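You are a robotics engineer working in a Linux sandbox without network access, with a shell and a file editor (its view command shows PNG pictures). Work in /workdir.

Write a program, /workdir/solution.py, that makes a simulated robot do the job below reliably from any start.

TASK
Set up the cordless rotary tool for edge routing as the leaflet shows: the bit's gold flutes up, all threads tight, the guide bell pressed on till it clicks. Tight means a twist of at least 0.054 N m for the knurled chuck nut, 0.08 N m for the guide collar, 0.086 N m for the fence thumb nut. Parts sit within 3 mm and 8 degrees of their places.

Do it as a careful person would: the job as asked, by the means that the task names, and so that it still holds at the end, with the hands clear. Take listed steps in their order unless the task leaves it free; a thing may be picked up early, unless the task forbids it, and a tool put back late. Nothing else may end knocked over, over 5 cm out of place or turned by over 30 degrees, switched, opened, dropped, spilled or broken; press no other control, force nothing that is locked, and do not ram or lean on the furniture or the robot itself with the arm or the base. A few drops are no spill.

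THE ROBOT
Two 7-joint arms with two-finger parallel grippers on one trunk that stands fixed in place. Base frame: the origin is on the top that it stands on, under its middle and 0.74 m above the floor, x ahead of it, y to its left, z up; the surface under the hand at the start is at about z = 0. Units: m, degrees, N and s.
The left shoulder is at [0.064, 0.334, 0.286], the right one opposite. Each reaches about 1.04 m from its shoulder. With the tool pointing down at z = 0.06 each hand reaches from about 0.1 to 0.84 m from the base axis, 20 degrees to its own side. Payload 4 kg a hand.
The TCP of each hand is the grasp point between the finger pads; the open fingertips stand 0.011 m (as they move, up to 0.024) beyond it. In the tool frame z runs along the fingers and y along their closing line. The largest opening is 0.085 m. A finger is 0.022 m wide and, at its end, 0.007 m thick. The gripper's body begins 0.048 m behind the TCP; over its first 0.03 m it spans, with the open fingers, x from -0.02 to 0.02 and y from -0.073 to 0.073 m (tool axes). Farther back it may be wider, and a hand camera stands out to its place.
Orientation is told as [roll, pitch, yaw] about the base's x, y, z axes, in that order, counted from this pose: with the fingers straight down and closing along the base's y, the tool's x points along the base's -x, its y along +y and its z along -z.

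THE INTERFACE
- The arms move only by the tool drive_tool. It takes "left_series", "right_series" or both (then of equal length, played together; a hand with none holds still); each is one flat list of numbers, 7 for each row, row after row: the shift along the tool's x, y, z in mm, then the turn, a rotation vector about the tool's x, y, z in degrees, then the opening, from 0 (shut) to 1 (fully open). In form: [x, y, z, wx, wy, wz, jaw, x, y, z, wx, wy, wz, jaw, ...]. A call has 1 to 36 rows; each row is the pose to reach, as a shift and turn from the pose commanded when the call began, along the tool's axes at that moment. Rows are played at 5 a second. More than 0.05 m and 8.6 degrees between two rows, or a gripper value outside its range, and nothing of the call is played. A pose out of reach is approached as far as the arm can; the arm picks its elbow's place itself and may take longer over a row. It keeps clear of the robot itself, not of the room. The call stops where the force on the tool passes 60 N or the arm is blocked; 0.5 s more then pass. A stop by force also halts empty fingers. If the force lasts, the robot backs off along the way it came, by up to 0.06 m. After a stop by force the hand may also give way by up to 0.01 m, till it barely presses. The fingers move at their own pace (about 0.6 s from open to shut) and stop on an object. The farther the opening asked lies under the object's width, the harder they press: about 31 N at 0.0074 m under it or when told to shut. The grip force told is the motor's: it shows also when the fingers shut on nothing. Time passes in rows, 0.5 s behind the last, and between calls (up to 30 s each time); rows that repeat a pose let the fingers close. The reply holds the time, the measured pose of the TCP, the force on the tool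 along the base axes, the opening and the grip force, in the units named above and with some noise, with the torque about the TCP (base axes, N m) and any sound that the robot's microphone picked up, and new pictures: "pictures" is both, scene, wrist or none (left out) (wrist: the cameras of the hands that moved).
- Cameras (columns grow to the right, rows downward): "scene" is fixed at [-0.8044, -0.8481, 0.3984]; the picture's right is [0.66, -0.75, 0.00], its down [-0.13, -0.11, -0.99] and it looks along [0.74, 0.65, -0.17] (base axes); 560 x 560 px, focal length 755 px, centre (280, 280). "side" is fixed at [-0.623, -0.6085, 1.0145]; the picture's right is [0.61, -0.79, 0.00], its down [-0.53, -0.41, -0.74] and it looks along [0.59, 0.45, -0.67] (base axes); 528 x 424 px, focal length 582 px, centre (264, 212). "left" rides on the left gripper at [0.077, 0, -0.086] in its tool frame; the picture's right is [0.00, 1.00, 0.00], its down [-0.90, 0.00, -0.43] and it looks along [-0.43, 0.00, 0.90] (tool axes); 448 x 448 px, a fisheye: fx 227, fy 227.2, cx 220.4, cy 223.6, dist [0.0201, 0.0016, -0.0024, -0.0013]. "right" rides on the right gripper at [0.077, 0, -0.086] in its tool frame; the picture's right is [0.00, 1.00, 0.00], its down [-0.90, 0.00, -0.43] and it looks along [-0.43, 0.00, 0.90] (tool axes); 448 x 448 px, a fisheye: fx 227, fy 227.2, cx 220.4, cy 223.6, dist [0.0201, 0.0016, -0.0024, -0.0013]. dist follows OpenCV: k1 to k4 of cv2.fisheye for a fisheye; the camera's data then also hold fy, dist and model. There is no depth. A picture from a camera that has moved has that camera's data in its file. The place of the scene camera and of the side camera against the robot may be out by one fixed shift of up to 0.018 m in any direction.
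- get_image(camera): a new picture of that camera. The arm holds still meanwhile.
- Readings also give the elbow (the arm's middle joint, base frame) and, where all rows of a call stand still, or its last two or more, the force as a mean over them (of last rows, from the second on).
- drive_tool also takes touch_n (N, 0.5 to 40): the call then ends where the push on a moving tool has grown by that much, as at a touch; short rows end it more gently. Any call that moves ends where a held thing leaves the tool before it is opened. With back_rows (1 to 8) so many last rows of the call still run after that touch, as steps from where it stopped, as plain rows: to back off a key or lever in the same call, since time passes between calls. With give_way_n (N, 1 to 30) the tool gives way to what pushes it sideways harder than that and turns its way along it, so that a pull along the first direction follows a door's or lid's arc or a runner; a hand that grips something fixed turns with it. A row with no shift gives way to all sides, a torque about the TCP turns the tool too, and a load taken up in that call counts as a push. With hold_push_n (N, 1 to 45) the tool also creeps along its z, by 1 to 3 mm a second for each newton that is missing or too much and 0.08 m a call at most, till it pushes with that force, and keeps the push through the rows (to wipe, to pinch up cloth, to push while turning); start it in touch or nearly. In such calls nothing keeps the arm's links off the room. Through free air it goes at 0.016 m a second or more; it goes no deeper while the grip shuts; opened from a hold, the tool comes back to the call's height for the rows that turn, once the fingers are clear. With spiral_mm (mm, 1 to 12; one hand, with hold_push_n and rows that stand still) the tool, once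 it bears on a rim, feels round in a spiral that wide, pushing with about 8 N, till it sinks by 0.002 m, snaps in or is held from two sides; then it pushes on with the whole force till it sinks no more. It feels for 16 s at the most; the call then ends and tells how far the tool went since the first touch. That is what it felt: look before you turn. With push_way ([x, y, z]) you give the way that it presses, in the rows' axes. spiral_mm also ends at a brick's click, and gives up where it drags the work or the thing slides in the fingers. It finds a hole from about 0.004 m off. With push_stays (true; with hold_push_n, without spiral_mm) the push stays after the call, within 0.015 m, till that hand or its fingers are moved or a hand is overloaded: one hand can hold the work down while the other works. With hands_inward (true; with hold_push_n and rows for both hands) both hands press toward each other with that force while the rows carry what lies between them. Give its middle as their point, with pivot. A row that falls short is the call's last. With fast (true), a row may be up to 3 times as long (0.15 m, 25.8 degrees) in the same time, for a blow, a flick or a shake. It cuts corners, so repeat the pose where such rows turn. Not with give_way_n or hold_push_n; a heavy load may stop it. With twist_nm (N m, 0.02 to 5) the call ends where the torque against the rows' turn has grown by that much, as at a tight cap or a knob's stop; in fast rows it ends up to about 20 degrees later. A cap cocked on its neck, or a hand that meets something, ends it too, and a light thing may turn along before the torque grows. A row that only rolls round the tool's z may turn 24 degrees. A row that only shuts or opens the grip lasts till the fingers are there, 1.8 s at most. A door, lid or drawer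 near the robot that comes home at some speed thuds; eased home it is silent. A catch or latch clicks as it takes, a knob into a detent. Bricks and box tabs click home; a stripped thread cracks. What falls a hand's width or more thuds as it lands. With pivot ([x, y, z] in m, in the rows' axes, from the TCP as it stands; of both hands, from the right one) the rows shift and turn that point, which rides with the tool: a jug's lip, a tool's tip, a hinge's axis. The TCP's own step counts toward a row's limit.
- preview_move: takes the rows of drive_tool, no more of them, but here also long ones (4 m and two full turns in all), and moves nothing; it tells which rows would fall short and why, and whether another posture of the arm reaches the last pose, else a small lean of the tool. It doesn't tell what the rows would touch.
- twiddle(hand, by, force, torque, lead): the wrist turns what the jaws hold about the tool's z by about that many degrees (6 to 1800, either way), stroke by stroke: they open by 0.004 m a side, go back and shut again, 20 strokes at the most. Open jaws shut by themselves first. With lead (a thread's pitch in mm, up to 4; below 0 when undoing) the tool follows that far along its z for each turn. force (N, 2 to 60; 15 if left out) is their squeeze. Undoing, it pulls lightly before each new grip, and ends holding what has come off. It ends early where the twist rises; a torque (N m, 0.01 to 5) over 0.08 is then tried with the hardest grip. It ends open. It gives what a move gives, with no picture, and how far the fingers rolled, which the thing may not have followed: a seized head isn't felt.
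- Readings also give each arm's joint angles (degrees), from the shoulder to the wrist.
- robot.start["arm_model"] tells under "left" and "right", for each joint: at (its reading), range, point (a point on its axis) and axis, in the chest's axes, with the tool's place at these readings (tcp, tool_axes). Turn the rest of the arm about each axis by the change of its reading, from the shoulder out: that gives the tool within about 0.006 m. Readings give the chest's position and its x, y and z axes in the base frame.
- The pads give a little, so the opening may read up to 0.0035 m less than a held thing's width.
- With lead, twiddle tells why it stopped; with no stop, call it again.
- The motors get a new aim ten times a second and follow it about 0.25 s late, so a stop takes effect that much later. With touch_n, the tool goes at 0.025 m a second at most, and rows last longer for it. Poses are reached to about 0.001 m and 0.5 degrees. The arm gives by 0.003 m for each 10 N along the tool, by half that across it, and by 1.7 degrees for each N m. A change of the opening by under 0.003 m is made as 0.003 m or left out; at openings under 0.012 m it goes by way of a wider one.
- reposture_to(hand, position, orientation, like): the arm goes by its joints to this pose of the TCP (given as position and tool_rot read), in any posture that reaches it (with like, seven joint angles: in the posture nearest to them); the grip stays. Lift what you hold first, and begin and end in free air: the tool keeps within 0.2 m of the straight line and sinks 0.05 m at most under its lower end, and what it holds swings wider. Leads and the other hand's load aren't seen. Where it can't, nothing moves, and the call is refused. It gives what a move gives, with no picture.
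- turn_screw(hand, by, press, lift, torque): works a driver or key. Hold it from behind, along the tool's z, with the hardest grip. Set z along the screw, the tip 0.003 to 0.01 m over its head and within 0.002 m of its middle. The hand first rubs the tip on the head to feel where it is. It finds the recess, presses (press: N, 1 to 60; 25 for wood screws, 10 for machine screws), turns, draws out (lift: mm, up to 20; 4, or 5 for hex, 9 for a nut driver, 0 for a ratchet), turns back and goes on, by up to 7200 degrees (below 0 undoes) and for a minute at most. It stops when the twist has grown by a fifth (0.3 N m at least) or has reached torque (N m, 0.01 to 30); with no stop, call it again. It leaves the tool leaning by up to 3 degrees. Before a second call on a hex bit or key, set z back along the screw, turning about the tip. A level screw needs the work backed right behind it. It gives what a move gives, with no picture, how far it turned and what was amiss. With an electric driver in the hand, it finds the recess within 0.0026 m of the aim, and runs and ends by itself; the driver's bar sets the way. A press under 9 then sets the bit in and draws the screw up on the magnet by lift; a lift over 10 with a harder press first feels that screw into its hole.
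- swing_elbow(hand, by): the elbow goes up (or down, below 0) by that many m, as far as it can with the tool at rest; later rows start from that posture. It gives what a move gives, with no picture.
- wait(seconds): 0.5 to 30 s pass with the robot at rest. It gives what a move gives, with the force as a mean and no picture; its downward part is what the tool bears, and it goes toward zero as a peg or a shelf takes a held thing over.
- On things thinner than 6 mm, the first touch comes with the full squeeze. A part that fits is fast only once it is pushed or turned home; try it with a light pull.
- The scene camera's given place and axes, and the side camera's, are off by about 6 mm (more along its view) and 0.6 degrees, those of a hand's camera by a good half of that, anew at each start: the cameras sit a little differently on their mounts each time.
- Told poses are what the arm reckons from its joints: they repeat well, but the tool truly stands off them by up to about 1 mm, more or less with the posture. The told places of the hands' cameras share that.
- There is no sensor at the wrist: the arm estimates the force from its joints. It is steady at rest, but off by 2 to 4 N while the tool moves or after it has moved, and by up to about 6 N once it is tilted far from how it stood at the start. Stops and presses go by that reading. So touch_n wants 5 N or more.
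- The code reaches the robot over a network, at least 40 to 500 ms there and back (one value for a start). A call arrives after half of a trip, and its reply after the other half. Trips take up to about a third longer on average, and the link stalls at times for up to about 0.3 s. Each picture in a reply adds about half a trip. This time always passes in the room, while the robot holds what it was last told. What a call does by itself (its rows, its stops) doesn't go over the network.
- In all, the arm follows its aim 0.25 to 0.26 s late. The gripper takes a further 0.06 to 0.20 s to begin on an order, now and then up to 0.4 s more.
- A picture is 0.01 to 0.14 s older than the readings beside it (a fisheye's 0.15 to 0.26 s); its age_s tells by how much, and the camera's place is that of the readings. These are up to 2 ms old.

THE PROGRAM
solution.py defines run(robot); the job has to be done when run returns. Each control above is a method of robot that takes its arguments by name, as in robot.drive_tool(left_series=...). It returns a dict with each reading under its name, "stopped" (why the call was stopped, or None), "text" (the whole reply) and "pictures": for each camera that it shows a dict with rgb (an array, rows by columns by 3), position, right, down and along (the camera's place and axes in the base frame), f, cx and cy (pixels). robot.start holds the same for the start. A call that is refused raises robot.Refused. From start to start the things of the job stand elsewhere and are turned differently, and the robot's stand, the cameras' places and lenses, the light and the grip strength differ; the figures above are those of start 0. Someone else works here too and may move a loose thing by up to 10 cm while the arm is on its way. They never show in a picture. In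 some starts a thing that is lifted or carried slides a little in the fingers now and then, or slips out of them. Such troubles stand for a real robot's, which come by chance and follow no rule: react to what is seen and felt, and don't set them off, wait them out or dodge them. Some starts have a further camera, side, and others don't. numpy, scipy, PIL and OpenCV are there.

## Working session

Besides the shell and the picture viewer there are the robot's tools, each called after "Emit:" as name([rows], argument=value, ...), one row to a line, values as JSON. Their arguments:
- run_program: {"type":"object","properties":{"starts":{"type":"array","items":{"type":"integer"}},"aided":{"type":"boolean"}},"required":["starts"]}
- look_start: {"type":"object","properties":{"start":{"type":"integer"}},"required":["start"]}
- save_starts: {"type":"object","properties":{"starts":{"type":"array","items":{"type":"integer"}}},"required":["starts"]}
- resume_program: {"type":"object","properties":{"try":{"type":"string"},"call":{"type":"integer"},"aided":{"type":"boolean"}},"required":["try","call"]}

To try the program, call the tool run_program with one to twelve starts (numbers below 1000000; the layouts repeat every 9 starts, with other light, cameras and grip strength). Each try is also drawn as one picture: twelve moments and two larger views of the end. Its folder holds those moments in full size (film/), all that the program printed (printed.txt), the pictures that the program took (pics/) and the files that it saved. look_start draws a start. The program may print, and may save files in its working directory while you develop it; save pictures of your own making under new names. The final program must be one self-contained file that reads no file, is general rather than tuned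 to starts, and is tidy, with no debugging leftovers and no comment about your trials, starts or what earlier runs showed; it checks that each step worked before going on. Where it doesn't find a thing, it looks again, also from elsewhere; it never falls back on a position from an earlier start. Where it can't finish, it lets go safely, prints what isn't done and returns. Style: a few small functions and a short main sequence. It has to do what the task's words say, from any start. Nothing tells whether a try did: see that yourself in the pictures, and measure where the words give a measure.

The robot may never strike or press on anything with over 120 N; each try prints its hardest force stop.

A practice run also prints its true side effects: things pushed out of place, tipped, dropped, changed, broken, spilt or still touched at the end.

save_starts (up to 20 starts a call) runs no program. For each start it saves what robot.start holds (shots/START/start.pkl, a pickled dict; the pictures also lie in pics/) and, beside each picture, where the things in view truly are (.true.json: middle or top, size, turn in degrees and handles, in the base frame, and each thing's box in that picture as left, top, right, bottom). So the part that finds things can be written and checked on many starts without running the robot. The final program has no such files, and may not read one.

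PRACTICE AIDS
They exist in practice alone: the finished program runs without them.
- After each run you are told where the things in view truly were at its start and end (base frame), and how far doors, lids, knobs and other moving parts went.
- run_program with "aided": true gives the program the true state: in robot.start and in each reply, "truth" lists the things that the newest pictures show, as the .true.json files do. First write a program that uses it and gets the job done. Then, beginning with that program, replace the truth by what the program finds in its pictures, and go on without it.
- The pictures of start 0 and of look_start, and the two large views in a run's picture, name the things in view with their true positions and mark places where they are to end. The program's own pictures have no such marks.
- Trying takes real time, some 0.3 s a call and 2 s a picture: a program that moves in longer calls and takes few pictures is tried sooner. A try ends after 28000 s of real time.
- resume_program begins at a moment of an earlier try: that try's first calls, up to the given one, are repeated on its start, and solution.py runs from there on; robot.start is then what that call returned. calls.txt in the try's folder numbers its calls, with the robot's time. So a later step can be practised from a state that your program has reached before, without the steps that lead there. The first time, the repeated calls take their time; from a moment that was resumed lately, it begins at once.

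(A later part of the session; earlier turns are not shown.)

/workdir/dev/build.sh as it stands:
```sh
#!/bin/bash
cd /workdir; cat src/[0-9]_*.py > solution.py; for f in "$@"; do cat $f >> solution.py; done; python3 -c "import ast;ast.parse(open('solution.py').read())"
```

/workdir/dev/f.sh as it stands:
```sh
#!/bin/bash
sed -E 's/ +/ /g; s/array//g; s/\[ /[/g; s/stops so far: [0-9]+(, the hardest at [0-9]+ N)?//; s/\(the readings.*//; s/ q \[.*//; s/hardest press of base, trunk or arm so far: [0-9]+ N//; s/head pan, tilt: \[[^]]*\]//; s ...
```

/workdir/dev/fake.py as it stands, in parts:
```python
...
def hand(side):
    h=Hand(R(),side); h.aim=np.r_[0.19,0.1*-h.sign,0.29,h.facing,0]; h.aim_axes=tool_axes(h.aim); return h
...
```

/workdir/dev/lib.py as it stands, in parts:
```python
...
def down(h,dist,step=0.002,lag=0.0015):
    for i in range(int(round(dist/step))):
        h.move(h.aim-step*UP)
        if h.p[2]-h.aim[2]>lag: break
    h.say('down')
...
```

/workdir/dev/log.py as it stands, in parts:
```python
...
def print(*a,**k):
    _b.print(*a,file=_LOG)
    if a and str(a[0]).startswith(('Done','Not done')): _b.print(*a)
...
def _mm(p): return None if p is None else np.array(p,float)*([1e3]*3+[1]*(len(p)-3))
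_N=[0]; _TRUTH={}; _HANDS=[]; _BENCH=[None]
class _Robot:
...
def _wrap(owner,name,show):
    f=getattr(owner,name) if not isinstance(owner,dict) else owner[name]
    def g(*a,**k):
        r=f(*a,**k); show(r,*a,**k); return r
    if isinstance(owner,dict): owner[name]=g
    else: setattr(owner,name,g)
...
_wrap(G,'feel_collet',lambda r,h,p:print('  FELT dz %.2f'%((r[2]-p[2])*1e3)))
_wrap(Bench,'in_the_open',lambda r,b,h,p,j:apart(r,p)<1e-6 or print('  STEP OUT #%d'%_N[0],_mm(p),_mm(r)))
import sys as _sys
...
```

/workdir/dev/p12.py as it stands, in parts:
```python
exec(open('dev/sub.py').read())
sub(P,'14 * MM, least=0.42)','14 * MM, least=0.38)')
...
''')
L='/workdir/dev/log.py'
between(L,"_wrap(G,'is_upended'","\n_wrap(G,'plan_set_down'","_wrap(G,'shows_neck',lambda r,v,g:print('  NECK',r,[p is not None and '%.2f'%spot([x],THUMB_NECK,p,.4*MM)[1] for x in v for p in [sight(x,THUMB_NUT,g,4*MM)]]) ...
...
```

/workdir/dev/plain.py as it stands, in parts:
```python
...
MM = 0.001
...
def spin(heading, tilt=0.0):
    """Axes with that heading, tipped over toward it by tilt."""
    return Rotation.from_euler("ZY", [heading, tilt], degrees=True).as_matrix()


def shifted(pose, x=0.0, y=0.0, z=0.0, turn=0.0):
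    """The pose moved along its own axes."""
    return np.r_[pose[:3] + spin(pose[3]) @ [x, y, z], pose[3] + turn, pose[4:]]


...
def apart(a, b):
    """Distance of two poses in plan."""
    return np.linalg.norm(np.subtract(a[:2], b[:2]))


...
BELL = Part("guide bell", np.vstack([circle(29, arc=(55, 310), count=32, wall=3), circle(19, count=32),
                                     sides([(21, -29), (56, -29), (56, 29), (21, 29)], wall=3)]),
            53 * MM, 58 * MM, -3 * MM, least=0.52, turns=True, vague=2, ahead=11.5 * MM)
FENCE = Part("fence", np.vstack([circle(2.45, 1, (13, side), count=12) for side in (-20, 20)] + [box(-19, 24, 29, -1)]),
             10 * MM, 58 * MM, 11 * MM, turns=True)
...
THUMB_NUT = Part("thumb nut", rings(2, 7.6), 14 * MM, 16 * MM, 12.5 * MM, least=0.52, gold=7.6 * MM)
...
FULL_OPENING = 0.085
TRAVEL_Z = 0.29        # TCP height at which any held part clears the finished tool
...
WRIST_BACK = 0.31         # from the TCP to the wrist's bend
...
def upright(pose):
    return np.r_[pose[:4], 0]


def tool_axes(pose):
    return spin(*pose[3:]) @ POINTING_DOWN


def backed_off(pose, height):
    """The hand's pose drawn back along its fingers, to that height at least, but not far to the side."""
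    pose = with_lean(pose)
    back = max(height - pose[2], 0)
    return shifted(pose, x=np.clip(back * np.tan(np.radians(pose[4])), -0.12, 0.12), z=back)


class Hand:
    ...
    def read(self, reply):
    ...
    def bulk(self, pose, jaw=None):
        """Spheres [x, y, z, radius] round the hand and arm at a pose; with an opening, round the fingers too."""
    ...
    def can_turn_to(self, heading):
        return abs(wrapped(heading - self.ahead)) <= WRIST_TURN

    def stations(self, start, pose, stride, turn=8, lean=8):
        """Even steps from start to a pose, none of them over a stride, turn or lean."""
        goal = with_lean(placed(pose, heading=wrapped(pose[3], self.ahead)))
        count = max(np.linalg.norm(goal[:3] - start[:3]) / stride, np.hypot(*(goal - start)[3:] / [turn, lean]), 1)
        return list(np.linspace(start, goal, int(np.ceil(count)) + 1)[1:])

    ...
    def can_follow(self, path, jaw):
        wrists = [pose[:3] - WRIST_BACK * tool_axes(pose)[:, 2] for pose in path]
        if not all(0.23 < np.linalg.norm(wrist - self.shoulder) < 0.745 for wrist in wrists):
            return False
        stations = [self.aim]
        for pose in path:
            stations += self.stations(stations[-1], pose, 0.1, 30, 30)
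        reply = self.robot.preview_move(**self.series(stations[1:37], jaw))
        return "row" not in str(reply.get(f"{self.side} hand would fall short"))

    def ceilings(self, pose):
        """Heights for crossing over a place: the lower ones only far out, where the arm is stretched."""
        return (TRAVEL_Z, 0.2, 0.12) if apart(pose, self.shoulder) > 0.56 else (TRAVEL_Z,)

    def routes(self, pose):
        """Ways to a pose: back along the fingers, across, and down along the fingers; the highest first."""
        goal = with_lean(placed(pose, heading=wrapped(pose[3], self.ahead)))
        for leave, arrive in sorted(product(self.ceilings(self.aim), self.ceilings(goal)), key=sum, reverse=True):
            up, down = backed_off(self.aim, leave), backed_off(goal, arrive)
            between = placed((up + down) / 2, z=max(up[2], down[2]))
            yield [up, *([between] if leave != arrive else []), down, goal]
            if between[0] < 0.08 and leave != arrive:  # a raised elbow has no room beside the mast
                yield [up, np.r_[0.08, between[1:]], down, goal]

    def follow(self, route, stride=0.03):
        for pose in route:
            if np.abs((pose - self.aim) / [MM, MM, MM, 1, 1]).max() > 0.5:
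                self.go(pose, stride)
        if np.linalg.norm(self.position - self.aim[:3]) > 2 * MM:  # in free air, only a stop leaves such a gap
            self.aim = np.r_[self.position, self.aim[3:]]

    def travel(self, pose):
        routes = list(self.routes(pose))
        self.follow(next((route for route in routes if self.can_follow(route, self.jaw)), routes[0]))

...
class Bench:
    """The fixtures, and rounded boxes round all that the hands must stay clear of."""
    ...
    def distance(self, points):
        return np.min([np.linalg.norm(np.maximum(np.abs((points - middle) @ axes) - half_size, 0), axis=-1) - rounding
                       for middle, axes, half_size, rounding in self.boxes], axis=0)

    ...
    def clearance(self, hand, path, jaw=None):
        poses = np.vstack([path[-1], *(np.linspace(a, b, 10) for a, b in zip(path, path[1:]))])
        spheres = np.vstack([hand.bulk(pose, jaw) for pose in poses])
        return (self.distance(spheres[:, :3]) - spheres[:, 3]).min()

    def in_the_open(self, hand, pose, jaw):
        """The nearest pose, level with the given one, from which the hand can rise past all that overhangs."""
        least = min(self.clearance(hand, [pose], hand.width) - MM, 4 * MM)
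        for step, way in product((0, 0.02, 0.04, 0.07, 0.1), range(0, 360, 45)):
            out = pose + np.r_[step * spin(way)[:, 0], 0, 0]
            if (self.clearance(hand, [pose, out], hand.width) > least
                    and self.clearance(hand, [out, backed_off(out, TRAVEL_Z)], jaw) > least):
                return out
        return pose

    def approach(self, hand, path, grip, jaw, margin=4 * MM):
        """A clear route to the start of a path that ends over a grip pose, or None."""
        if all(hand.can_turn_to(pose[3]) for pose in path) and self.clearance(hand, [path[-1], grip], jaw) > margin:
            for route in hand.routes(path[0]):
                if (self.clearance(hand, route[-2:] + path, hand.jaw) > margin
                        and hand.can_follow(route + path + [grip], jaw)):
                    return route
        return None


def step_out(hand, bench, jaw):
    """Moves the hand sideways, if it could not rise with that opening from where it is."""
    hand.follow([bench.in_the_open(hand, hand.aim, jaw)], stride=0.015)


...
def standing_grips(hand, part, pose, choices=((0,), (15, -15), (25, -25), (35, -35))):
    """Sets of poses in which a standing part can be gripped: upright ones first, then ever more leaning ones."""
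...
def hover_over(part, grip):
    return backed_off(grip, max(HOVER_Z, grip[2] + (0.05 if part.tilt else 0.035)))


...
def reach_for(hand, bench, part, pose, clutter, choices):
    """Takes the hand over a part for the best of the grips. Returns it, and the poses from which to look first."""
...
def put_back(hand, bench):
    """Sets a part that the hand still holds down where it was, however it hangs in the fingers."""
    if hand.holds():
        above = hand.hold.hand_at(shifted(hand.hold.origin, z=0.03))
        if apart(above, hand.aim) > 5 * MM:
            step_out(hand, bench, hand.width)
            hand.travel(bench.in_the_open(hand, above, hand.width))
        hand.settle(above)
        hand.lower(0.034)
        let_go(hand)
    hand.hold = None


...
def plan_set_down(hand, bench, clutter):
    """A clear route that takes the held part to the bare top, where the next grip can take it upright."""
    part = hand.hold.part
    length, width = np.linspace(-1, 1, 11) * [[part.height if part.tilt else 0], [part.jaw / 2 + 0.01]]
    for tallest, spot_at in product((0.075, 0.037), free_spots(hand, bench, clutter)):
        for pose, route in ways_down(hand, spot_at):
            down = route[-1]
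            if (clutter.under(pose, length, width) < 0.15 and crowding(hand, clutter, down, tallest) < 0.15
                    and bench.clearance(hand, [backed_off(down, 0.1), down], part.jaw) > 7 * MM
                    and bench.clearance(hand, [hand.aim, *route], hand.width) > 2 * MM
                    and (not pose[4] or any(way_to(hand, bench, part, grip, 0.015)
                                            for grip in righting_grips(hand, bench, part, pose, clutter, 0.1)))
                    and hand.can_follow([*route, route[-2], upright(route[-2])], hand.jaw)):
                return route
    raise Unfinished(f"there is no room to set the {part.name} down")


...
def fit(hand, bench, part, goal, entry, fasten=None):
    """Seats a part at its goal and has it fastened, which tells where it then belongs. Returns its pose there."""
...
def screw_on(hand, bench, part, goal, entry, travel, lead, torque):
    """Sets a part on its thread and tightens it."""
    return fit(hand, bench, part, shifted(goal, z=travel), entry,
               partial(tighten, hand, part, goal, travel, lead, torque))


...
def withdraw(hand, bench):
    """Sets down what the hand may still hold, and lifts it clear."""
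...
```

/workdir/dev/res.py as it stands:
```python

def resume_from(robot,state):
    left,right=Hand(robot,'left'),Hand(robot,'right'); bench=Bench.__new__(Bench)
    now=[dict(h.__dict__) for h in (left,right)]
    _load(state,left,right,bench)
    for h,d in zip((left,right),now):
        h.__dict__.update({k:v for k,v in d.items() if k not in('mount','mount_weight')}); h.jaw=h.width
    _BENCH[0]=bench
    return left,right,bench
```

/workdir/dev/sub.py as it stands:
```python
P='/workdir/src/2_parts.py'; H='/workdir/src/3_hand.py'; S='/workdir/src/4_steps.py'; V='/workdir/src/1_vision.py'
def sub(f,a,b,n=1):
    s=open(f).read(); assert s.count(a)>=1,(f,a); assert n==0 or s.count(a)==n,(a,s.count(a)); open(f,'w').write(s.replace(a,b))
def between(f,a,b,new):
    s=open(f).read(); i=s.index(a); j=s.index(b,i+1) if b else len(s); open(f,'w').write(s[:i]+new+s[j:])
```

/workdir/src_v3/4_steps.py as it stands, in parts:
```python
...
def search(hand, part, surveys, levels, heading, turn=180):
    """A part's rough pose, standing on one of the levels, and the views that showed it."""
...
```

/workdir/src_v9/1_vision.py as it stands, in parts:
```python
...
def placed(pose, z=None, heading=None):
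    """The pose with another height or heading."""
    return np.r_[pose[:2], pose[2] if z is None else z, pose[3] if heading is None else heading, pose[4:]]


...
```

```bash
cd /workdir && dev/build.sh && cp solution.py dev/plain.py && cat > dev/t20.py <<'E'
import sys,pickle,numpy as np
sys.path.insert(0,'/workdir/dev')
from plain import *
import plain
np.set_printoptions(precision=1,suppress=True,linewidth=200)
def load(f):
    s=pickle.load(open(f,'rb'))
    l,r,b=Hand.__new__(Hand),Hand.__new__(Hand),Bench.__new__(Bench)
    for o,d in zip((l,r,b),s): o.__dict__.update(d)
    return l,r,b
if __name__=='__main__':
    l,r,b=load('runs/074_start90/s417.state')
    for m,a,h,rr in b.boxes: print(m*1e3,h*1e3,rr*1e3,np.round(a[:,0],2))
    pose=np.r_[.313,-.388,.01,-114]
    for grips in standing_grips(l,FENCE,pose):
        for g in grips:
            hov=hover_over(FENCE,g)
            w=[np.linalg.norm(p[:3]-WRIST_BACK*tool_axes(p)[:,2]-l.shoulder) for p in (g,hov)]
            print(g*[1e3,1e3,1e3,1,1],l.can_turn_to(g[3]),'clear %.1f'%(b.clearance(l,[hov,g],FENCE.jaw)*1e3),'wrist',np.array(w)*1e3)
E
python3 dev/t20.py
```

```text
[520.   0. 500.] [ 100. 1000.  500.] 0.0 [1. 0. 0.]
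[ 0.  0. 15.] [ 0.  0. 15.] 52.00000000000001 [1. 0. 0.]
[30.  0. 75.] [40. 32. 18.] 0.0 [1. 0. 0.]
[  0.   0. 180.] [ 0.  0. 90.] 22.0 [1. 0. 0.]
[  60. -332.  150.] [  0.   0. 150.] 52.00000000000001 [1. 0. 0.]
[ 60. 332. 150.] [  0.   0. 150.] 52.00000000000001 [1. 0. 0.]
[125.1 -50.7  23. ] [43. 43. 23.] 0.0 [ 0. -1. -0.]
[125.1 -50.7 120. ] [ 0.  0. 60.] 25.0 [ 0. -1. -0.]
[370.9  65.9  88.3] [100. 212. 150.] 3.0 [ 0.9 -0.1 -0.5]
[ 402.8 -645.5   88.3] [100. 212. 150.] 3.0 [ 0.9  0.  -0.5]
[125.3 -64.8 212.5] [43. 30. 20.] 0.0 [ 0. -1. -0.]
[ 313. -388.   21. -114.    0.] True clear -10.8 wrist [765.1 772.2]
[ 310.9 -392.7   23.  -114.    15. ] True clear -29.0 wrist [829.  848.5]
[ 315.1 -383.3   23.  -114.   -15. ] True clear -9.4 wrist [704.7 699.5]
[ 317.7 -390.1   23.   -24.    15. ] True clear -31.9 wrist [825.1 844. ]
[ 308.3 -385.9   23.   -24.   -15. ] True clear -15.3 wrist [709.2 705. ]
[ 315.1 -383.3   23.    66.    15. ] True clear 6.6 wrist [704.7 699.5]
[ 310.9 -392.7   23.    66.   -15. ] True clear -29.0 wrist [829.  848.5]
[ 308.3 -385.9   23.  -204.    15. ] True clear -15.3 wrist [709.2 705. ]
[ 317.7 -390.1   23.  -204.   -15. ] True clear -31.9 wrist [825.1 844. ]
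[ 310.1 -394.6   23.4 -114.    25. ] True clear -32.5 wrist [870.1 899. ]
[ 315.9 -381.4   23.4 -114.   -25. ] True clear -3.6 wrist [669.6 655.8]
[ 319.6 -390.9   23.4  -24.    25. ] True clear -49.0 wrist [864.2 892. ]
[ 306.4 -385.1   23.4  -24.   -25. ] True clear -6.1 wrist [677.2 665.4]
[ 315.9 -381.4   23.4   66.    25. ] True clear -4.6 wrist [669.6 655.8]
[ 310.1 -394.6   23.4   66.   -25. ] True clear -32.5 wrist [870.1 899. ]
[ 306.4 -385.1   23.4 -204.    25. ] True clear -6.1 wrist [677.2 665.4]
[ 319.6 -390.9   23.4 -204.   -25. ] True clear -49.0 wrist [864.2 892. ]
[ 309.5 -395.8   23.  -114.    35. ] True clear -40.7 wrist [908.9 949.5]
[ 316.5 -380.2   23.  -114.   -35. ] True clear -28.0 wrist [640.3 616.9]
[ 320.8 -391.5   23.   -24.    35. ] True clear -56.7 wrist [901.3 940.3]
[ 305.2 -384.5   23.   -24.   -35. ] True clear -31.3 wrist [651.1 630.8]
[ 316.5 -380.2   23.    66.    35. ] True clear -28.0 wrist [640.3 616.9]
[ 309.5 -395.8   23.    66.   -35. ] True clear -40.7 wrist [908.9 949.5]
[ 305.2 -384.5   23.  -204.    35. ] True clear -31.3 wrist [651.1 630.8]
[ 320.8 -391.5   23.  -204.   -35. ] True clear -56.7 wrist [901.3 940.3]
```

```bash
cd /workdir && cat > dev/t21.py <<'E'
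from t20 import *
l,r,b=load('/workdir/runs/074_start90/s417.state')
def worst(hand,path,jaw):
    poses = np.vstack([path[-1], *(np.linspace(a, b_, 10) for a, b_ in zip(path, path[1:]))])
    best=(9,)
    for pose in poses:
        sp=hand.bulk(pose,jaw)
        for i,(m,a,h,rr) in enumerate(b.boxes):
            d=np.linalg.norm(np.maximum(np.abs((sp[:,:3]-m)@a)-h,0),axis=-1)-rr-sp[:,3]
            if d.min()<best[0]: best=(d.min(),i,int(d.argmin()),np.round(sp[d.argmin()]*1e3))
    return best
pose=np.r_[.313,-.388,.01,-114]
for grips in standing_grips(l,FENCE,pose,[[15,-15],[20,-20],[25,-25],[35,-35]]):
    for g in grips:
        hov=hover_over(FENCE,g)
        w=[np.linalg.norm(p[:3]-WRIST_BACK*tool_axes(p)[:,2]-l.shoulder) for p in (g,hov)]
        if w[0]<.75: print(g*[1e3,1e3,1e3,1,1],worst(l,[hov,g],FENCE.jaw),'wrist',np.array(w)*1e3)
E
cd dev && python3 t21.py; cd ..; grep -h "TRUE moved\|Trying again: the .* \(is not where\|has been moved\)" runs/07*/log.txt runs/065*/log.txt runs/063*/log.txt | sort | uniq -c | sort -rn | head -20
```

```text
[ 315.1 -383.3   23.  -114.   -15. ] (np.float64(-0.009428098798471542), 9, 6, array([ 296., -427.,  134.,   24.])) wrist [704.7 699.5]
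[ 308.3 -385.9   23.   -24.   -15. ] (np.float64(-0.015266918452529917), 9, 5, array([ 275., -424.,   79.,   26.])) wrist [709.2 705. ]
[ 315.1 -383.3   23.    66.    15. ] (np.float64(0.006562116914169466), 9, 7, array([ 309., -396.,  126.,   28.])) wrist [704.7 699.5]
[ 308.3 -385.9   23.  -204.    15. ] (np.float64(-0.015266918452529955), 9, 4, array([ 275., -424.,   79.,   26.])) wrist [709.2 705. ]
[ 315.6 -382.2   23.3 -114.   -20. ] (np.float64(-0.0052172968494111), 9, 6, array([ 300., -417.,  138.,   24.])) wrist [686.5 677.1]
[ 307.2 -385.4   23.3  -24.   -20. ] (np.float64(-0.010438652546870736), 9, 5, array([ 270., -421.,   78.,   26.])) wrist [692.6 684.6]
[ 315.6 -382.2   23.3   66.    20. ] (np.float64(0.0026926706706045175), 0, 9, array([ 391., -274.,  211.,   26.])) wrist [686.5 677.1]
[ 307.2 -385.4   23.3 -204.    20. ] (np.float64(-0.010438652546870736), 9, 4, array([ 270., -421.,   78.,   26.])) wrist [692.6 684.6]
[ 315.9 -381.4   23.4 -114.   -25. ] (np.float64(-0.003567946681349507), 0, 14, array([ 378., -243.,  348.,   46.])) wrist [669.6 655.8]
[ 306.4 -385.1   23.4  -24.   -25. ] (np.float64(-0.0061127663025845776), 9, 5, array([ 264., -419.,   76.,   26.])) wrist [677.2 665.4]
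[ 315.9 -381.4   23.4   66.    25. ] (np.float64(-0.0045813061959965665), 0, 9, array([ 399., -257.,  201.,   26.])) wrist [669.6 655.8]
[ 306.4 -385.1   23.4 -204.    25. ] (np.float64(-0.006112766302584567), 9, 4, array([ 264., -419.,   76.,   26.])) wrist [677.2 665.4]
[ 316.5 -380.2   23.  -114.   -35. ] (np.float64(-0.02804371591108422), 0, 14, array([ 402., -188.,  323.,   46.])) wrist [640.3 616.9]
[ 305.2 -384.5   23.   -24.   -35. ] (np.float64(-0.03127922552475998), 4, 14, array([ 113., -299.,  323.,   46.])) wrist [651.1 630.8]
[ 316.5 -380.2   23.    66.    35. ] (np.float64(-0.02804371591108422), 0, 14, array([ 402., -188.,  323.,   46.])) wrist [640.3 616.9]
[ 305.2 -384.5   23.  -204.    35. ] (np.float64(-0.031279225524759965), 4, 14, array([ 113., -299.,  323.,   46.])) wrist [651.1 630.8]
      4 Trying again: the fence has been moved.
      3 Trying again: the thumb nut is not where it should be.
      3 Trying again: the fence is not where it should be.
      1 Trying again: the guide collar is not where it should be.
      1 Trying again: the collet has been moved.
```

```bash
cd /workdir && python3 - <<'E'
import re,glob,numpy as np
# where parts were found after a move: all 'spot' finds with a good score, per start
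for d in sorted(glob.glob('runs/0[5-7]*_start*')):
    try: t=open(d+'/log.txt').read()
    except: continue
    if 'Step: collet' not in t: continue
    out=[]
    for m in re.finditer(r'spot #\d+ ([a-z ]+) \d \[([^\]]+)\] ([\d.]+)\n(?:(?!spot #|Step:).*\n)*?Trying again: the ([a-z ]+) (is not where it should be|has been moved)\.\n(?:(?!plan ).*\n)*?  plan ([a-z ]+) \[([^\]]+)\]',t):
        a=np.array(m[2].split(),float); b=np.array(m[7].split(),float)
        out.append(f'{m[1]} {a[:2].round()} h{a[3]:.0f} -> {b[:2].round()} h{b[3]:.0f} d={np.linalg.norm(a[:2]-b[:2]):.0f}')
    if out: print(d[5:],*out,sep=' | ')
E
```

```text
057_start48 | thumb nut [ -13. -188.] h-90 -> [  3. -88.] h-90 d=101
057_start51 | thumb nut [  87. -151.] h-90 -> [ 12. -82.] h-90 d=101
057_start55 | thumb nut [  26. -139.] h-90 -> [ 114. -159.] h-60 d=90
063_start61 | fence [ 289. -297.] h-111 -> [ 316. -252.] h-111 d=53
063_start62 | thumb nut [ -27. -122.] h-90 -> [ -26. -182.] h-90 d=60
063_start63 | fence [ 299. -306.] h-117 -> [ 270. -364.] h-117 d=65
063_start64 | fence [ 268. -245.] h-57 -> [ 225. -210.] h-48 d=56
063_start65 | fence [ 258. -333.] h-69 -> [ 290. -386.] h-72 d=62
065_start70 | collet [154.  79.] h180 -> [151.  78.] h75 d=4
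065_start73 | fence [ 270. -244.] h-60 -> [ 266. -304.] h-60 d=60
065_start74 | fence [ 258. -335.] h-69 -> [ 215. -276.] h-75 d=73
074_start81 | guide collar [ 64. 133.] h180 -> [-13. 109.] h60 d=81
074_start88 | thumb nut [  21. -253.] h-90 -> [  16. -118.] h-120 d=135
```

```bash
cd /workdir && python3 - <<'E'
exec(open('dev/sub.py').read())
sub(H,'''            yield [up, *([between] if leave != arrive else []), down, goal]
''','''            turned = [placed(up, heading=goal[3])] if goal[4] else []  # a hand that leans as it turns swings the wrist
            yield [up, *turned, *([between] if leave != arrive else []), down, goal]
''')
E
grep -n "def placed" -A8 src/1_vision.py; grep -n "def shifted" -A8 src/1_vision.py; grep -n "class Clutter" -A32 src/*.py; ls runs/074_start8[1-9]/*.state | tr '\n' ' '
```

```text
41:def placed(pose, z=None, heading=None):
42-    """The pose with another height or heading."""
43-    return np.r_[pose[:2], pose[2] if z is None else z, pose[3] if heading is None else heading, pose[4:]]
44-
45-
46-def apart(a, b):
47-    """Distance of two poses in plan."""
48-    return np.linalg.norm(np.subtract(a[:2], b[:2]))
49-
36:def shifted(pose, x=0.0, y=0.0, z=0.0, turn=0.0):
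37-    """The pose moved along its own axes."""
38-    return np.r_[pose[:3] + spin(pose[3]) @ [x, y, z], pose[3] + turn, pose[4:]]
39-
40-
41-def placed(pose, z=None, heading=None):
42-    """The pose with another height or heading."""
43-    return np.r_[pose[:2], pose[2] if z is None else z, pose[3] if heading is None else heading, pose[4:]]
44-
src/1_vision.py:247:class Clutter:
src/1_vision.py-248-    """A map of how unlike the bare top each place round centre looks, from 0 to 1."""
src/1_vision.py-249-
src/1_vision.py-250-    CELL, CELLS = 2 * MM, 150
src/1_vision.py-251-
src/1_vision.py-252-    def __init__(self, views, centre, mostly_bare):
src/1_vision.py-253-        self.centre = np.r_[centre[:2], 6 * MM]
src/1_vision.py-254-        sample, maps = mostly_bare(grid(self.centre, self.CELLS, self.CELL)), []
src/1_vision.py-255-        for view in views:
src/1_vision.py-256-            image, seen = view.plan(self.centre, self.CELLS, self.CELL)
src/1_vision.py-257-            tones = np.dstack([np.log(image.mean(2) + 8) / 0.5, goldness(image) / 0.2])
src/1_vision.py-258-            maps.append(np.where(seen, np.linalg.norm(tones - np.median(tones[seen & sample], axis=0), axis=2), 1))
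src/1_vision.py-259-        self.map = np.clip(2 * np.min(maps, axis=0) - 1, 0, 1)
src/1_vision.py-260-
src/1_vision.py-261-    def under(self, pose, xs, ys=None):
src/1_vision.py-262-        """The mean over a grid of places, given in the pose's axes."""
src/1_vision.py-263-        offsets = np.dstack(np.meshgrid(xs, xs if ys is None else ys)).reshape(-1, 2) @ spin(pose[3])[:2, :2].T
src/1_vision.py-264-        cells = np.rint((pose[:2] + offsets - self.centre[:2]) / self.CELL).astype(int) + self.CELLS
src/1_vision.py-265-        return self.map[tuple(cells.clip(0, 2 * self.CELLS).T)].mean()
runs/074_start81/s128.state runs/074_start81/s183.state runs/074_start81/s255.state runs/074_start81/s335.state runs/074_start81/s41.state runs/074_start81/s432.state runs/074_start81/s488.state runs/074_start81/s552.state runs/074_start82/s130.state runs/074_start82/s202.state runs/074_start82/s273.state runs/074_start82/s340.state runs/074_start82/s41.state runs/074_start82/s441.state runs/074_start82/s492.state runs/074_start82/s616.state runs/074_start83/s119.state runs/074_start83/s173.state runs/074_start83/s241.state runs/074_start83/s302.state runs/074_start83/s401.state runs/074_start83/s41.state runs/074_start83/s490.state runs/074_start84/s121.state runs/074_start84/s179.state runs/074_start84/s250.state runs/074_start84/s310.state runs/074_start84/s406.state runs/074_start84/s41.state runs/074_start84/s462.state runs/074_start84/s536.state runs/074_start85/s115.state runs/074_start85/s170.state runs/074_start85/s234.state runs/074_start85/s293.state runs/074_start85/s391.state runs/074_start85/s41.state runs/074_start85/s446.state runs/074_start85/s515.state runs/074_start86/s144.state runs/074_start86/s204.state runs/074_start86/s269.state runs/074_start86/s331.state runs/074_start86/s41.state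 runs/074_start86/s429.state runs/074_start86/s487.state runs/074_start86/s556.state runs/074_start87/s208.state runs/074_start87/s264.state runs/074_start87/s330.state runs/074_start87/s389.state runs/074_start87/s41.state runs/074_start87/s490.state runs/074_start87/s581.state runs/074_start87/s652.state runs/074_start88/s112.state runs/074_start88/s171.state runs/074_start88/s242.state runs/074_start88/s300.state runs/074_start88/s405.state runs/074_start88/s41.state runs/074_start88/s460.state runs/074_start88/s592.state runs/074_start89/s121.state runs/074_start89/s183.state runs/074_start89/s249.state runs/074_start89/s309.state runs/074_start89/s41.state runs/074_start89/s412.state runs/074_start89/s463.state runs/074_start89/s535.state 
```

```bash
cd /workdir && dev/build.sh && cp solution.py dev/plain.py && cat > dev/t22.py <<'E'
from t20 import *
import glob,re
from multiprocessing import Pool
class NoClutter:
    def under(s,*a): return 0.0
def offline(hand):
    def can_follow(path,jaw):
        st=[hand.aim]
        for p in path: st+=hand.stations(st[-1],p,0.03,10,10)
        return all(0.23<np.linalg.norm(p[:3]-WRIST_BACK*tool_axes(p)[:,2]-hand.shoulder)<0.745 for p in st)
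    hand.can_follow=can_follow
    hand.follow=lambda route,stride=0: None
def job(a):
    n,part,idx=a
    part={'fence':FENCE,'bell':BELL,'thumb nut':THUMB_NUT,'guide bell':BELL}[part]
    d='/workdir/runs/074_start%d'%(81+n)
    states=sorted(glob.glob(d+'/*.state'),key=lambda f:int(re.search(r's(\d+)\.state',f)[1]))
    l,r,b=load(states[5]); offline(l)
    l.aim=np.r_[.2,-.13,.29,-90,0]; l.jaw=l.width=FULL_OPENING
    t=open(d+'/log.txt').read()
    finds=[np.array(m[1].split(),float) for m in re.finditer(r'spot #\d+ %s \d \[([^\]]+)\] (0.[6-9]|1)'%part.name,t)]
    p0=finds[idx if idx<len(finds) else 0]*[MM,MM,MM,1]
    if part is BELL: b.boxes.pop()
    res=[]
    for rad in (.05,.075,.1):
        for ang in range(0,360,20):
            p=p0+np.r_[rad*spin(ang)[:,0],0]
            if b.distance(np.r_[p[:2],.005])<part.width/2+.01: continue
            try: g,_=reach_for(l,b,part,p,NoClutter(),standing_grips(l,part,p)); res.append((p,g))
            except Unfinished: res.append((p,None))
    return n,p0,res
if __name__=='__main__':
    name=sys.argv[1]
    with Pool(4) as P:
        for n,p0,res in P.map(job,[(n,name,0) for n in range(9)]):
            bad=[p for p,g in res if g is None]
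            print(n,(p0*[1e3,1e3,1e3,1]).round(),'n',len(res),'lean',sum(g is not None and g[4]!=0 for p,g in res),'bad',len(bad),' '.join('%d,%d'%tuple(p[:2]*1e3) for p in bad))
E
nproc; cd dev; time python3 t22.py fence
```

```text
2
0 [ 300. -307.   10. -117.] n 47 lean 17 bad 1 376,-242
1 [ 269. -242.   10.  -60.] n 52 lean 10 bad 0 
2 [ 260. -337.   10.  -69.] n 45 lean 17 bad 0 
3 [ 267. -300.   10.  -75.] n 51 lean 16 bad 0 
4 [ 256. -209.   10.  -96.] n 48 lean 10 bad 1 349,-175
5 [ 228. -330.   10.  -72.] n 44 lean 20 bad 1 177,-416
6 [ 161. -337.   10. -105.] n 34 lean 10 bad 6 151,-386 169,-386 123,-401 147,-410 110,-423 143,-435
7 [ 287. -297.   10. -111.] n 53 lean 16 bad 1 336,-383
8 [ 278. -201.   10.  -75.] n 54 lean 11 bad 1 327,-114
real	0m4.463s
user	0m8.220s
sys	0m0.084s
```

```bash
cd /workdir/dev; python3 t22.py "guide bell"; python3 t22.py "thumb nut"
```

```text
0 [ 162. -190.   53.  -87.] n 34 lean 14 bad 1 144,-288
1 [ 164. -210.   53.  -69.] n 44 lean 10 bad 1 151,-284
2 [ 274. -193.   53.  -96.] n 52 lean 7 bad 4 373,-193 367,-158 350,-257 367,-227
3 [ 132. -166.   53.  -93.] n 36 lean 14 bad 0 
4 [ 154. -142.   53. -111.] n 41 lean 9 bad 0 
5 [ 213. -166.   53.  -99.] n 41 lean 5 bad 0 
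6 [ 233. -216.   53. -114.] n 47 lean 8 bad 0 
7 [ 170. -190.   53.  -90.] n 37 lean 13 bad 0 
8 [ 177. -207.   53.  -93.] n 49 lean 15 bad 0 
0 [  79. -207.   14.  -90.] n 47 lean 19 bad 0 
1 [  81. -196.   14.  -90.] n 48 lean 21 bad 0 
2 [ -31. -254.   14.  -90.] n 47 lean 13 bad 0 
3 [ -11. -188.   14.  -90.] n 53 lean 11 bad 0 
4 [   7. -130.   14.  -90.] n 49 lean 9 bad 1 56,-42
5 [  10. -136.   14.  -90.] n 45 lean 9 bad 1 60,-49
6 [ -45. -201.   14.  -90.] n 54 lean 7 bad 0 
7 [  21. -253.   14.  -90.] n 40 lean 11 bad 0 
8 [ -28. -122.   14.  -90.] n 47 lean 8 bad 0 
```

```bash
cd /workdir && python3 - <<'E'
exec(open('dev/sub.py').read())
between(S,'    def in_the_open(','    def approach(','''    def open_places(self, hand, pose, jaw):
        """Poses level with the given one from which the hand can rise past all that overhangs, the nearest first."""
        least = min(self.clearance(hand, [pose], hand.width) - MM, 4 * MM)
        for step, way in [(0, 0), *product((0.02, 0.04, 0.07, 0.1), range(0, 360, 45))]:
            out = pose + np.r_[step * spin(way)[:, 0], 0, 0]
            if (self.clearance(hand, [pose, out], hand.width) > least
                    and self.clearance(hand, [out, backed_off(out, TRAVEL_Z)], jaw) > least):
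                yield out

''')
sub(S,'''    hand.follow([bench.in_the_open(hand, hand.aim, jaw)], stride=0.015)
''','''    places = list(bench.open_places(hand, hand.aim, jaw)) or [hand.aim]
    out = next((out for out in places if hand.can_follow([out, hand.risen(out)], jaw)), places[0])
    hand.follow([out], stride=0.015)
''')
sub(S,'hand.travel(bench.in_the_open(hand, above, hand.width))','hand.travel(next(bench.open_places(hand, above, hand.width), above))')
sub(S,'hand.can_follow([*route, route[-2], upright(route[-2])], hand.jaw)','hand.can_follow([*route, route[-2], upright(route[-2]), hand.risen(upright(down))], hand.jaw)')
sub(H,'''    def routes(self, pose):''','''    def risen(self, pose):
        """The pose drawn back to the lowest height for crossing."""
        return backed_off(pose, min(self.ceilings(pose)))

    def routes(self, pose):''')
sub('dev/log.py',"_wrap(Bench,'in_the_open',lambda r,b,h,p,j:apart(r,p)<1e-6 or print('  STEP OUT #%d'%_N[0],_mm(p),_mm(r)))","""_so=step_out
def step_out(h,b,j):
    p=h.aim.copy(); _so(h,b,j)
    if apart(p,h.aim)>0.005: print('  STEP OUT #%d'%_N[0],_mm(p),_mm(h.aim))""")
E
cat > dev/e4.py <<'E'

def run(robot):
    import os
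    robot=_Robot(robot)
    state,what=open('/workdir/dev/which.txt').read().split()[:2]
    left,right,bench=resume_from(robot,'/workdir/runs/'+state)
    b=bench.boxes[-1]; bell=np.r_[b[0]-b[1]@[14*MM,0,5*MM],np.degrees(np.arctan2(b[1][1,0],b[1][0,0]))]
    try:
        if what=='fence': fit(left, bench, FENCE, shifted(bell, x=32 * MM, z=10 * MM), entry=19 * MM)
        else: screw_on(left, bench, THUMB_NUT, shifted(bell, 45 * MM, float(what)*MM, 24 * MM), entry=6 * MM, travel=3.6 * MM, lead=0.7, torque=0.15)
        print('Done')
    except Unfinished as t: print('Not done',t)
    withdraw(left,bench); withdraw(right,bench)
E
echo "074_start90/s417.state fence" > dev/which.txt; dev/build.sh dev/log.py dev/res.py dev/e4.py; awk 'length>120' src/*; sed -n 436,442p runs/074_start90/calls.txt | cut -c1-100
```

```text
436 853.4 s wait
437 853.7 s get_image
438 854.9 s drive_tool
439 856.1 s drive_tool
440 856.4 s preview_move
441 857.9 s drive_tool
442 859.9 s drive_tool
```

Emit:
resume_program(try="runs/074_start90", call=438)

```text
start 90: the program ran to its end; ended at 1363 s after 217 calls; force stops 0; side effects: none; picture: runs/075_start90/film.png
truly, at the start (base frame, m): collet middle [0.155, 0.08, 0.023], turned -90.0 degrees; fluted trimming bit middle [0.155, 0.13, 0.041], turned -90.0 degrees; edge fence middle [0.3, -0.306, 0.009], turned -117.0 degrees; knurled chuck nut middle [0.166, 0.168, 0.023], turned -90.0 degrees; guide collar middle [0.065, 0.132, 0.017], turned -57.0 degrees; guide bell middle [0.162, -0.203, 0.036], turned -87.0 degrees; fence thumb nut middle [0.037, -0.115, 0.007], turned -107.0 degrees; fence thumb nut middle [0.08, -0.208, 0.007], turned -65.0 degrees; edge guide leaflet middle [0.311, 0.076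, 0.133], turned -97.0 degrees; cordless rotary tool middle [0.125, -0.05, 0.087], turned -90.0 degrees; sander leaflet middle [0.339, -0.65, 0.133], turned -90.0 degrees
truly, at the end (base frame, m): fluted trimming bit middle [0.125, -0.051, 0.183], turned -89.0 degrees; edge fence middle [0.314, -0.385, 0.009], turned -116.0 degrees; knurled chuck nut middle [0.125, -0.05, 0.169], turned -44.0 degrees; guide collar middle [0.125, -0.05, 0.158], turned -27.0 degrees; guide bell middle [0.125, -0.064, 0.189], turned -90.0 degrees; fence thumb nut middle [0.037, -0.115, 0.007], turned -107.0 degrees; fence thumb nut middle [0.08, -0.208, 0.007], turned -65.0 degrees; cordless rotary tool middle [0.125, -0.05, 0.087], turned -90.0 degrees; edge guide leaflet middle [0.311, 0.076, 0.133], turned -97.0 degrees; new rubber drum middle [0.145, -0.91, 0.03], turned -90.0 degrees; sander leaflet middle [0.339, -0.65, 0.133], turned -90.0 degrees
Not done the fence could not be put in its place
```

```bash
cd /workdir && cut -c1-330 runs/075_start90/log.txt | sed 's/np.float64//g' | head -24
```

```text
    cannot follow [  90. -130.  290.  -90.    0.] z [(0.29), (0.29), (0.29)] 
    spot #12 fence 2 [-57.43   2.95  10.   -96.  ] 0.40
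    spot #20 fence 2 [ 313.22 -388.72   10.   -117.  ] 0.93
    cannot follow [ 315.54 -384.16   23.03   63.     15.  ] z [(0.29), (0.29), (0.29), (0.12)] 
    cannot follow [ 315.54 -384.16   23.03   63.     15.  ] z [(0.29), (0.29), (0.29), (0.12)] 
    cannot follow [ 315.54 -384.16   23.03   63.     15.  ] z [(0.29), (0.29), (0.12), (0.09)] row 8, 9, 10, 11, 12, 13, 14, 15, 16 (row 8: joint 6, 7 at its end (1 is at the shoulder); short by 0.
Trying again: the fence is where the hand cannot get at it.
    spot #32 fence 2 [-58.87   3.82  10.   -96.  ] 0.41
    spot #40 fence 2 [ 313.54 -388.33   10.   -117.  ] 0.94
    cannot follow [ 315.86 -383.77   23.03   63.     15.  ] z [(0.29), (0.29), (0.29), (0.12)] 
    cannot follow [ 315.86 -383.77   23.03   63.     15.  ] z [(0.29), (0.29), (0.29), (0.12)] 
    cannot follow [ 315.86 -383.77   23.03   63.     15.  ] z [(0.29), (0.29), (0.12), (0.09)] row 8, 9, 10, 11, 12, 13, 14, 15, 16 (row 8: joint 6, 7 at its end (1 is at the shoulder); short by 0.
Trying again: the fence is where the hand cannot get at it.
    spot #52 fence 2 [ 313.15 -388.59   10.   -114.  ] 0.93
    cannot follow [ 315.23 -383.92   23.03   66.     15.  ] z [(0.29), (0.29), (0.29), (0.12)] 
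    cannot follow [ 315.23 -383.92   23.03   66.     15.  ] z [(0.29), (0.29), (0.29), (0.12)] 
    cannot follow [ 315.23 -383.92   23.03   66.     15.  ] z [(0.29), (0.29), (0.12), (0.09)] row 8, 9, 10, 11, 12, 13, 14, 15, 16 (row 8: joint 6, 7 at its end (1 is at the shoulder); short by 0.
    cannot follow [ 315.23 -383.92   23.03   66.     15.  ] z [(0.29), (0.29), (0.29), (0.12)] row 8, 9, 10, 11, 12, 13, 14, 15, 16 (row 8: joint 6, 7 at its end (1 is at the shoulder); short by 0.
    cannot follow [ 315.23 -383.92   23.03   66.     15.  ] z [(0.29), (0.29), (0.29), (0.12)] row 8, 9, 10, 11, 12, 13, 14, 15, 16 (row 8: joint 6, 7 at its end (1 is at the shoulder); short by 0.
    cannot follow [ 315.23 -383.92   23.03   66.     15.  ] z [(0.29), (0.29), (0.12), (0.09)] row 8, 9, 10, 11, 12, 13, 14, 15, 16 (row 8: joint 6, 7 at its end (1 is at the shoulder); short by 0.
Trying again: the fence is where the hand cannot get at it.
    spot #65 fence 2 [ 312.7  -388.89   10.   -114.  ] 0.93
    cannot follow [ 314.78 -384.22   23.03   66.     15.  ] z [(0.29), (0.29), (0.29), (0.12)] 
    cannot follow [ 314.78 -384.22   23.03   66.     15.  ] z [(0.29), (0.29), (0.29), (0.12)] 
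```

```bash
cd /workdir && cat dev/t13.py | head -40; python3 - <<'E'
import pickle,glob
s=pickle.load(open(sorted(glob.glob('/workdir/shots/*/start.pkl'))[0],'rb'))
for side in ('left','right'):
    m=s['arm_model'][side]
    print(side,{k:v for k,v in m.items() if k!='joints'})
    for j in m.get('joints',[]): print(j)
E
grep -h "joint [0-9, ]* at its end" runs/0[5-7]*/log.txt | sed -E 's/.*(joint [0-9, ]+) at its end.*/\1/' | sort | uniq -c
```

```text
import pickle,glob,numpy as np,sys
from scipy.spatial.transform import Rotation as R
from scipy.optimize import minimize
np.set_printoptions(precision=3,suppress=True,linewidth=200)
def fk(m,q):
    P=np.array(m['point']);A=np.array(m['axis']);d=np.radians(np.array(q)-m['at'])
    Rm=np.eye(3);t=np.zeros(3);pts=[]
    for p,a,x in zip(P,A,d):
        pts.append(Rm@p+t); r=R.from_rotvec(a/np.linalg.norm(a)*x).as_matrix()
        t=Rm@(p-r@p)+t; Rm=Rm@r
    return np.array(pts)+[0,0,.2859],Rm@m['tcp']+t+[0,0,.2859],Rm@np.array(m['tool_axes']).T
def ik(m,pos,heading,like):
    T=R.from_euler('z',heading,degrees=True).as_matrix()@np.diag([1.,-1,-1])
    def c(q):
        _,p,a=fk(m,q); return np.r_[(p-pos)*100,R.from_matrix(a@T.T).as_rotvec()*30]
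    r=minimize(lambda q:((q-like)**2).sum()/1e3,np.array(like,float),constraints={'type':'eq','fun':c},bounds=m['range'],method='SLSQP',options={'maxiter':300})
    return r.x if np.abs(c(r.x)).max()<0.1 else None
def sweep(m,q0,q1):
    out=[]
    for q in np.linspace(q0,q1,30):
        pts,p,a=fk(m,q)
        hand=[(p+a@[.075,0,-.095],.024),(p+a@[0,.048,-.058],.026),(p+a@[0,-.048,-.058],.026),(p+a@[0,0,-.1],.045)]
        out.append([pts[3][0]+.06,pts[5][0]+.05,max(h[0][0]+h[1] for h in hand),p[2],np.degrees(np.arccos(-a[2,2]))])
    out=np.array(out); return out
if __name__=='__main__':
  for f in sorted(glob.glob('shots/*/start.pkl'),key=lambda f:int(f.split('/')[1])):
    d=pickle.load(open(f,'rb')); s=f.split('/')[1]
    m=d['arm_model']['left']; q0=np.array(m['at']); q1=ik(m,[.23,.16,.42],-130,[45,-18,0,92,0,105,85]); o=sweep(m,q0,q1)
    L='L grow %.3f dz %.3f'%((o[:,:3].max(1)-o[0,:3].max()).max(),(o[:,3]-o[0,3]).min())
    m=d['arm_model']['right']; q0=np.array(m['at']); p=np.array(d['right_position']); sh=np.array([.064,-.334])
    w=(p[:2]-sh)/np.linalg.norm(p[:2]-sh); like=q0.copy(); like[1]=min(q0[1],-20)
    q1=ik(m,np.r_[sh+float(sys.argv[1])*w,float(sys.argv[2])],180,like)
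    if q1 is None: print(s,'no ik',q0); continue
    q2=ik(m,[.23,-.16,.42],130,[45,-18,0,92,0,105,85]); o=sweep(m,q0,q1); o2=sweep(m,q1,q2)
    print(s,L,'| R',np.round(q0[:3]),np.round(q1).astype(int),'x0 %.3f grow %.3f'%(o[0,:3].max(),(o[:,:3].max(1)-o[0,:3].max()).max()),'2nd',o2[:,:3].max(0),'z %.2f tilt %.0f'%(o2[:,3].min(),o2[:,4].max()))
left {'at': [45.96, 24.06, -2.98, 82.34, 1.25, 73.63, 130.94], 'range': [[-175.0, 175.0], [-126.0, 126.0], [-175.0, 175.0], [2.0, 145.0], [-175.0, 175.0], [-117.0, 117.0], [-175.0, 175.0]], 'point': [[0.06, 0.33, -0.1283], [0.0639, 0.3337, 0.0], [0.1281, 0.2765, 0.1921], [0.1829, 0.2107, 0.3844], [0.3092, 0.0554, 0.3258], [0.3757, -0.0215, 0.2959], [0.3755, -0.0216, 0.1285]], 'axis': [[0.0, 0.0, -1.0], [0.7189, 0.6951, 0.0], [0.2834, -0.2931, 0.9131], [0.751, 0.66, -0.0212], [0.6289, -0.7246, -0.2818], [0.7552, 0.6555, -0.0002], [-0.0001, -0.0002, -1.0]], 'slides': [False, False, False, False, False, False, False], 'tcp': [0.3755, -0.0216, -0.0136], 'tool_axes': [[-1.0, -0.0003, 0.0001], [-0.0003, 1.0, -0.0002], [-0.0001, -0.0002, -1.0]]}
right {'at': [94.22, -21.92, 63.63, 100.39, 19.57, 89.78, 147.58], 'range': [[-175.0, 175.0], [-126.0, 126.0], [-175.0, 175.0], [2.0, 145.0], [-175.0, 175.0], [-117.0, 117.0], [-175.0, 175.0]], 'point': [[0.06, -0.33, -0.1283], [0.0654, -0.3296, 0.0], [0.0775, -0.4075, 0.1952], [0.0801, -0.4807, 0.3925], [0.2528, -0.3639, 0.3938], [0.3421, -0.307, 0.3933], [0.342, -0.3069, 0.2258]], 'axis': [[0.0, 0.0, 1.0], [-0.9973, -0.0736, 0.0], [-0.0275, 0.3723, -0.9277], [-0.5041, 0.7962, 0.3345], [-0.8441, -0.5362, 0.0042], [-0.5362, 0.8441, -0.0004], [0.0001, 0.0005, 1.0]], 'slides': [False, False, False, False, False, False, False], 'tcp': [0.342, -0.307, 0.0838], 'tool_axes': [[-1.0, 0.0, 0.0001], [0.0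, 1.0, -0.0005], [-0.0001, -0.0005, -1.0]]}
      2 joint 2, 4, 7
     35 joint 4
      3 joint 4, 7
     55 joint 6
     39 joint 6, 7
      1 joint 7
```

```bash
cd /workdir && python3 - <<'E'
exec(open('dev/sub.py').read())
between(H,'''            up, down = backed_off(self.aim, leave)''','''    def follow(''','''            up, down = backed_off(self.aim, leave), backed_off(goal, arrive)
            turned = placed(up, heading=goal[3]) if goal[4] else up  # a hand that leans as it turns swings the wrist
            between = placed((turned + down) / 2, z=max(up[2], down[2]))
            yield [up, turned, *([between] if leave != arrive else []), down, goal]
            if between[0] < 0.08 and leave != arrive:  # a raised elbow has no room beside the mast
                yield [up, turned, np.r_[0.08, between[1:]], down, goal]

''')
sub(H,'''        for pose in path:
            stations += self.stations(stations[-1], pose, 0.1, 30, 30)
''','''        for pose in path:
            stations += self.stations(stations[-1], pose, 0.1, 30, 30)
''')
E
dev/build.sh dev/log.py dev/res.py dev/e4.py; awk 'length>120' src/*
```

```text
(no output)
```

Emit:
resume_program(try="runs/074_start90", call=438)

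```text
start 90: the program ran to its end; ended at 1210 s after 185 calls; force stops 0; side effects: none; picture: runs/076_start90/film.png
truly, at the start (base frame, m): collet middle [0.155, 0.08, 0.023], turned -90.0 degrees; fluted trimming bit middle [0.155, 0.13, 0.041], turned -90.0 degrees; edge fence middle [0.3, -0.306, 0.009], turned -117.0 degrees; knurled chuck nut middle [0.166, 0.168, 0.023], turned -90.0 degrees; guide collar middle [0.065, 0.132, 0.017], turned -57.0 degrees; guide bell middle [0.162, -0.203, 0.036], turned -87.0 degrees; fence thumb nut middle [0.037, -0.115, 0.007], turned -107.0 degrees; fence thumb nut middle [0.08, -0.208, 0.007], turned -65.0 degrees; edge guide leaflet middle [0.311, 0.076, 0.133], turned -97.0 degrees; cordless rotary tool middle [0.125, -0.05, 0.087], turned -90.0 degrees; sander leaflet middle [0.339, -0.65, 0.133], turned -90.0 degrees
truly, at the end (base frame, m): edge fence middle [0.126, -0.082, 0.215], turned -90.0 degrees; guide collar middle [0.125, -0.05, 0.158], turned -27.0 degrees; guide bell middle [0.125, -0.064, 0.189], turned -90.0 degrees; fence thumb nut middle [0.037, -0.115, 0.007], turned -107.0 degrees; fence thumb nut middle [0.08, -0.208, 0.007], turned -65.0 degrees; cordless rotary tool middle [0.125, -0.05, 0.087], turned -90.0 degrees; edge guide leaflet middle [0.311, 0.076, 0.133], turned -97.0 degrees; new rubber drum middle [0.145, -0.91, 0.03], turned -90.0 degrees; sander leaflet middle [0.339, -0.65, 0.133], turned -90.0 degrees
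Done
```

```bash
cd /workdir && cat runs/076_start90/log.txt | sed 's/np.float64//g' | dev/f.sh 170 | grep -v SCORE | head -60; echo "074_start83/s490.state 20" > dev/which.txt
```

```text
 spot #12 fence 2 [-57.43 3.05 10 -96 ] 0.39
 spot #20 fence 2 [313.32 -388.56 10 -114 ] 0.94
Trying again: the fence is where the hand cannot get at it.
 spot #37 fence 2 [-58.44 3.66 10 -96 ] 0.38
 spot #45 fence 2 [313.06 -388.38 10 -117 ] 0.92
Trying again: the fence is where the hand cannot get at it.
 spot #59 fence 2 [313.24 -388.17 10 -114 ] 0.94
Trying again: the fence is where the hand cannot get at it.
 spot #76 fence 2 [312.9 -388.76 10 -114 ] 0.94
Trying again: the fence is where the hand cannot get at it.
 spot #93 fence 2 [314.59 -388.12 10 -117 ] 0.97
 plan fence [316.91 -383.56 23.03 63 15 ] [63.0]
 ease [317.08 -380.22 23.56 63.82 15 ] [317.9 -380.2 23.9]
 settle #113 [317.08 -380.22 23.56 63.82 15 ] miss [-0.28 0.12 0.24]
 shut 0.058 [316.6 -380.1 23.9] [-0.5, -1.1, 1.6]
 hold fence 0.0 [-1.45 0 14.2 ] lean 15.0
 free place #117 [217.06 -320.25 26.03 63.82 15 ]
 ease [217.06 -320.25 22.03 63.82 15 ] [217.9 -321.3 23.9]
 ELBOW [0.2999, 0.073, 0.5171] [220 -220 290 -60 0] [49 58 -84 54 60 104 -45]
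 spot #135 fence 2 [216.05 -329.17 10 -117 ] 0.94
 plan fence [216.05 -329.17 21 -117 0 ] [-152.0, -82.0]
 ease [215.7 -326.52 21.52 -115.96 0 ] [215.9 -326.7 20.3]
 settle #156 [215.7 -326.52 21.52 -115.96 0 ] miss [-0.2 0.12 -0.32]
 shut 0.058 [215.5 -326.4 21.4] [0.9, 0.2, 1.3]
 hold fence 0.0 [-0 0 10.88] lean 0.0
 sight_held #160 fence [216.19 -326.22 41.1 -115.96 -2.01] expected [216.14 -326.34 40.62 -115.96]
 sight_held #167 fence [124.38 -83.33 252.46 -89.89 -1.73] expected [124.52 -83 251.72 -89.89]
 settle #171 [125.31 -82.79 251.4 -89.89 0 ] miss [-0.31 -0.11 -0.7 ]
 ease [125.61 -82.48 224.4 -89.89 0 ] [125.5 -82.7 227.9]
 lower [0.7, 0.4, 9.8] top [125.54 -82.68 217.02 -89.89]
Done
```

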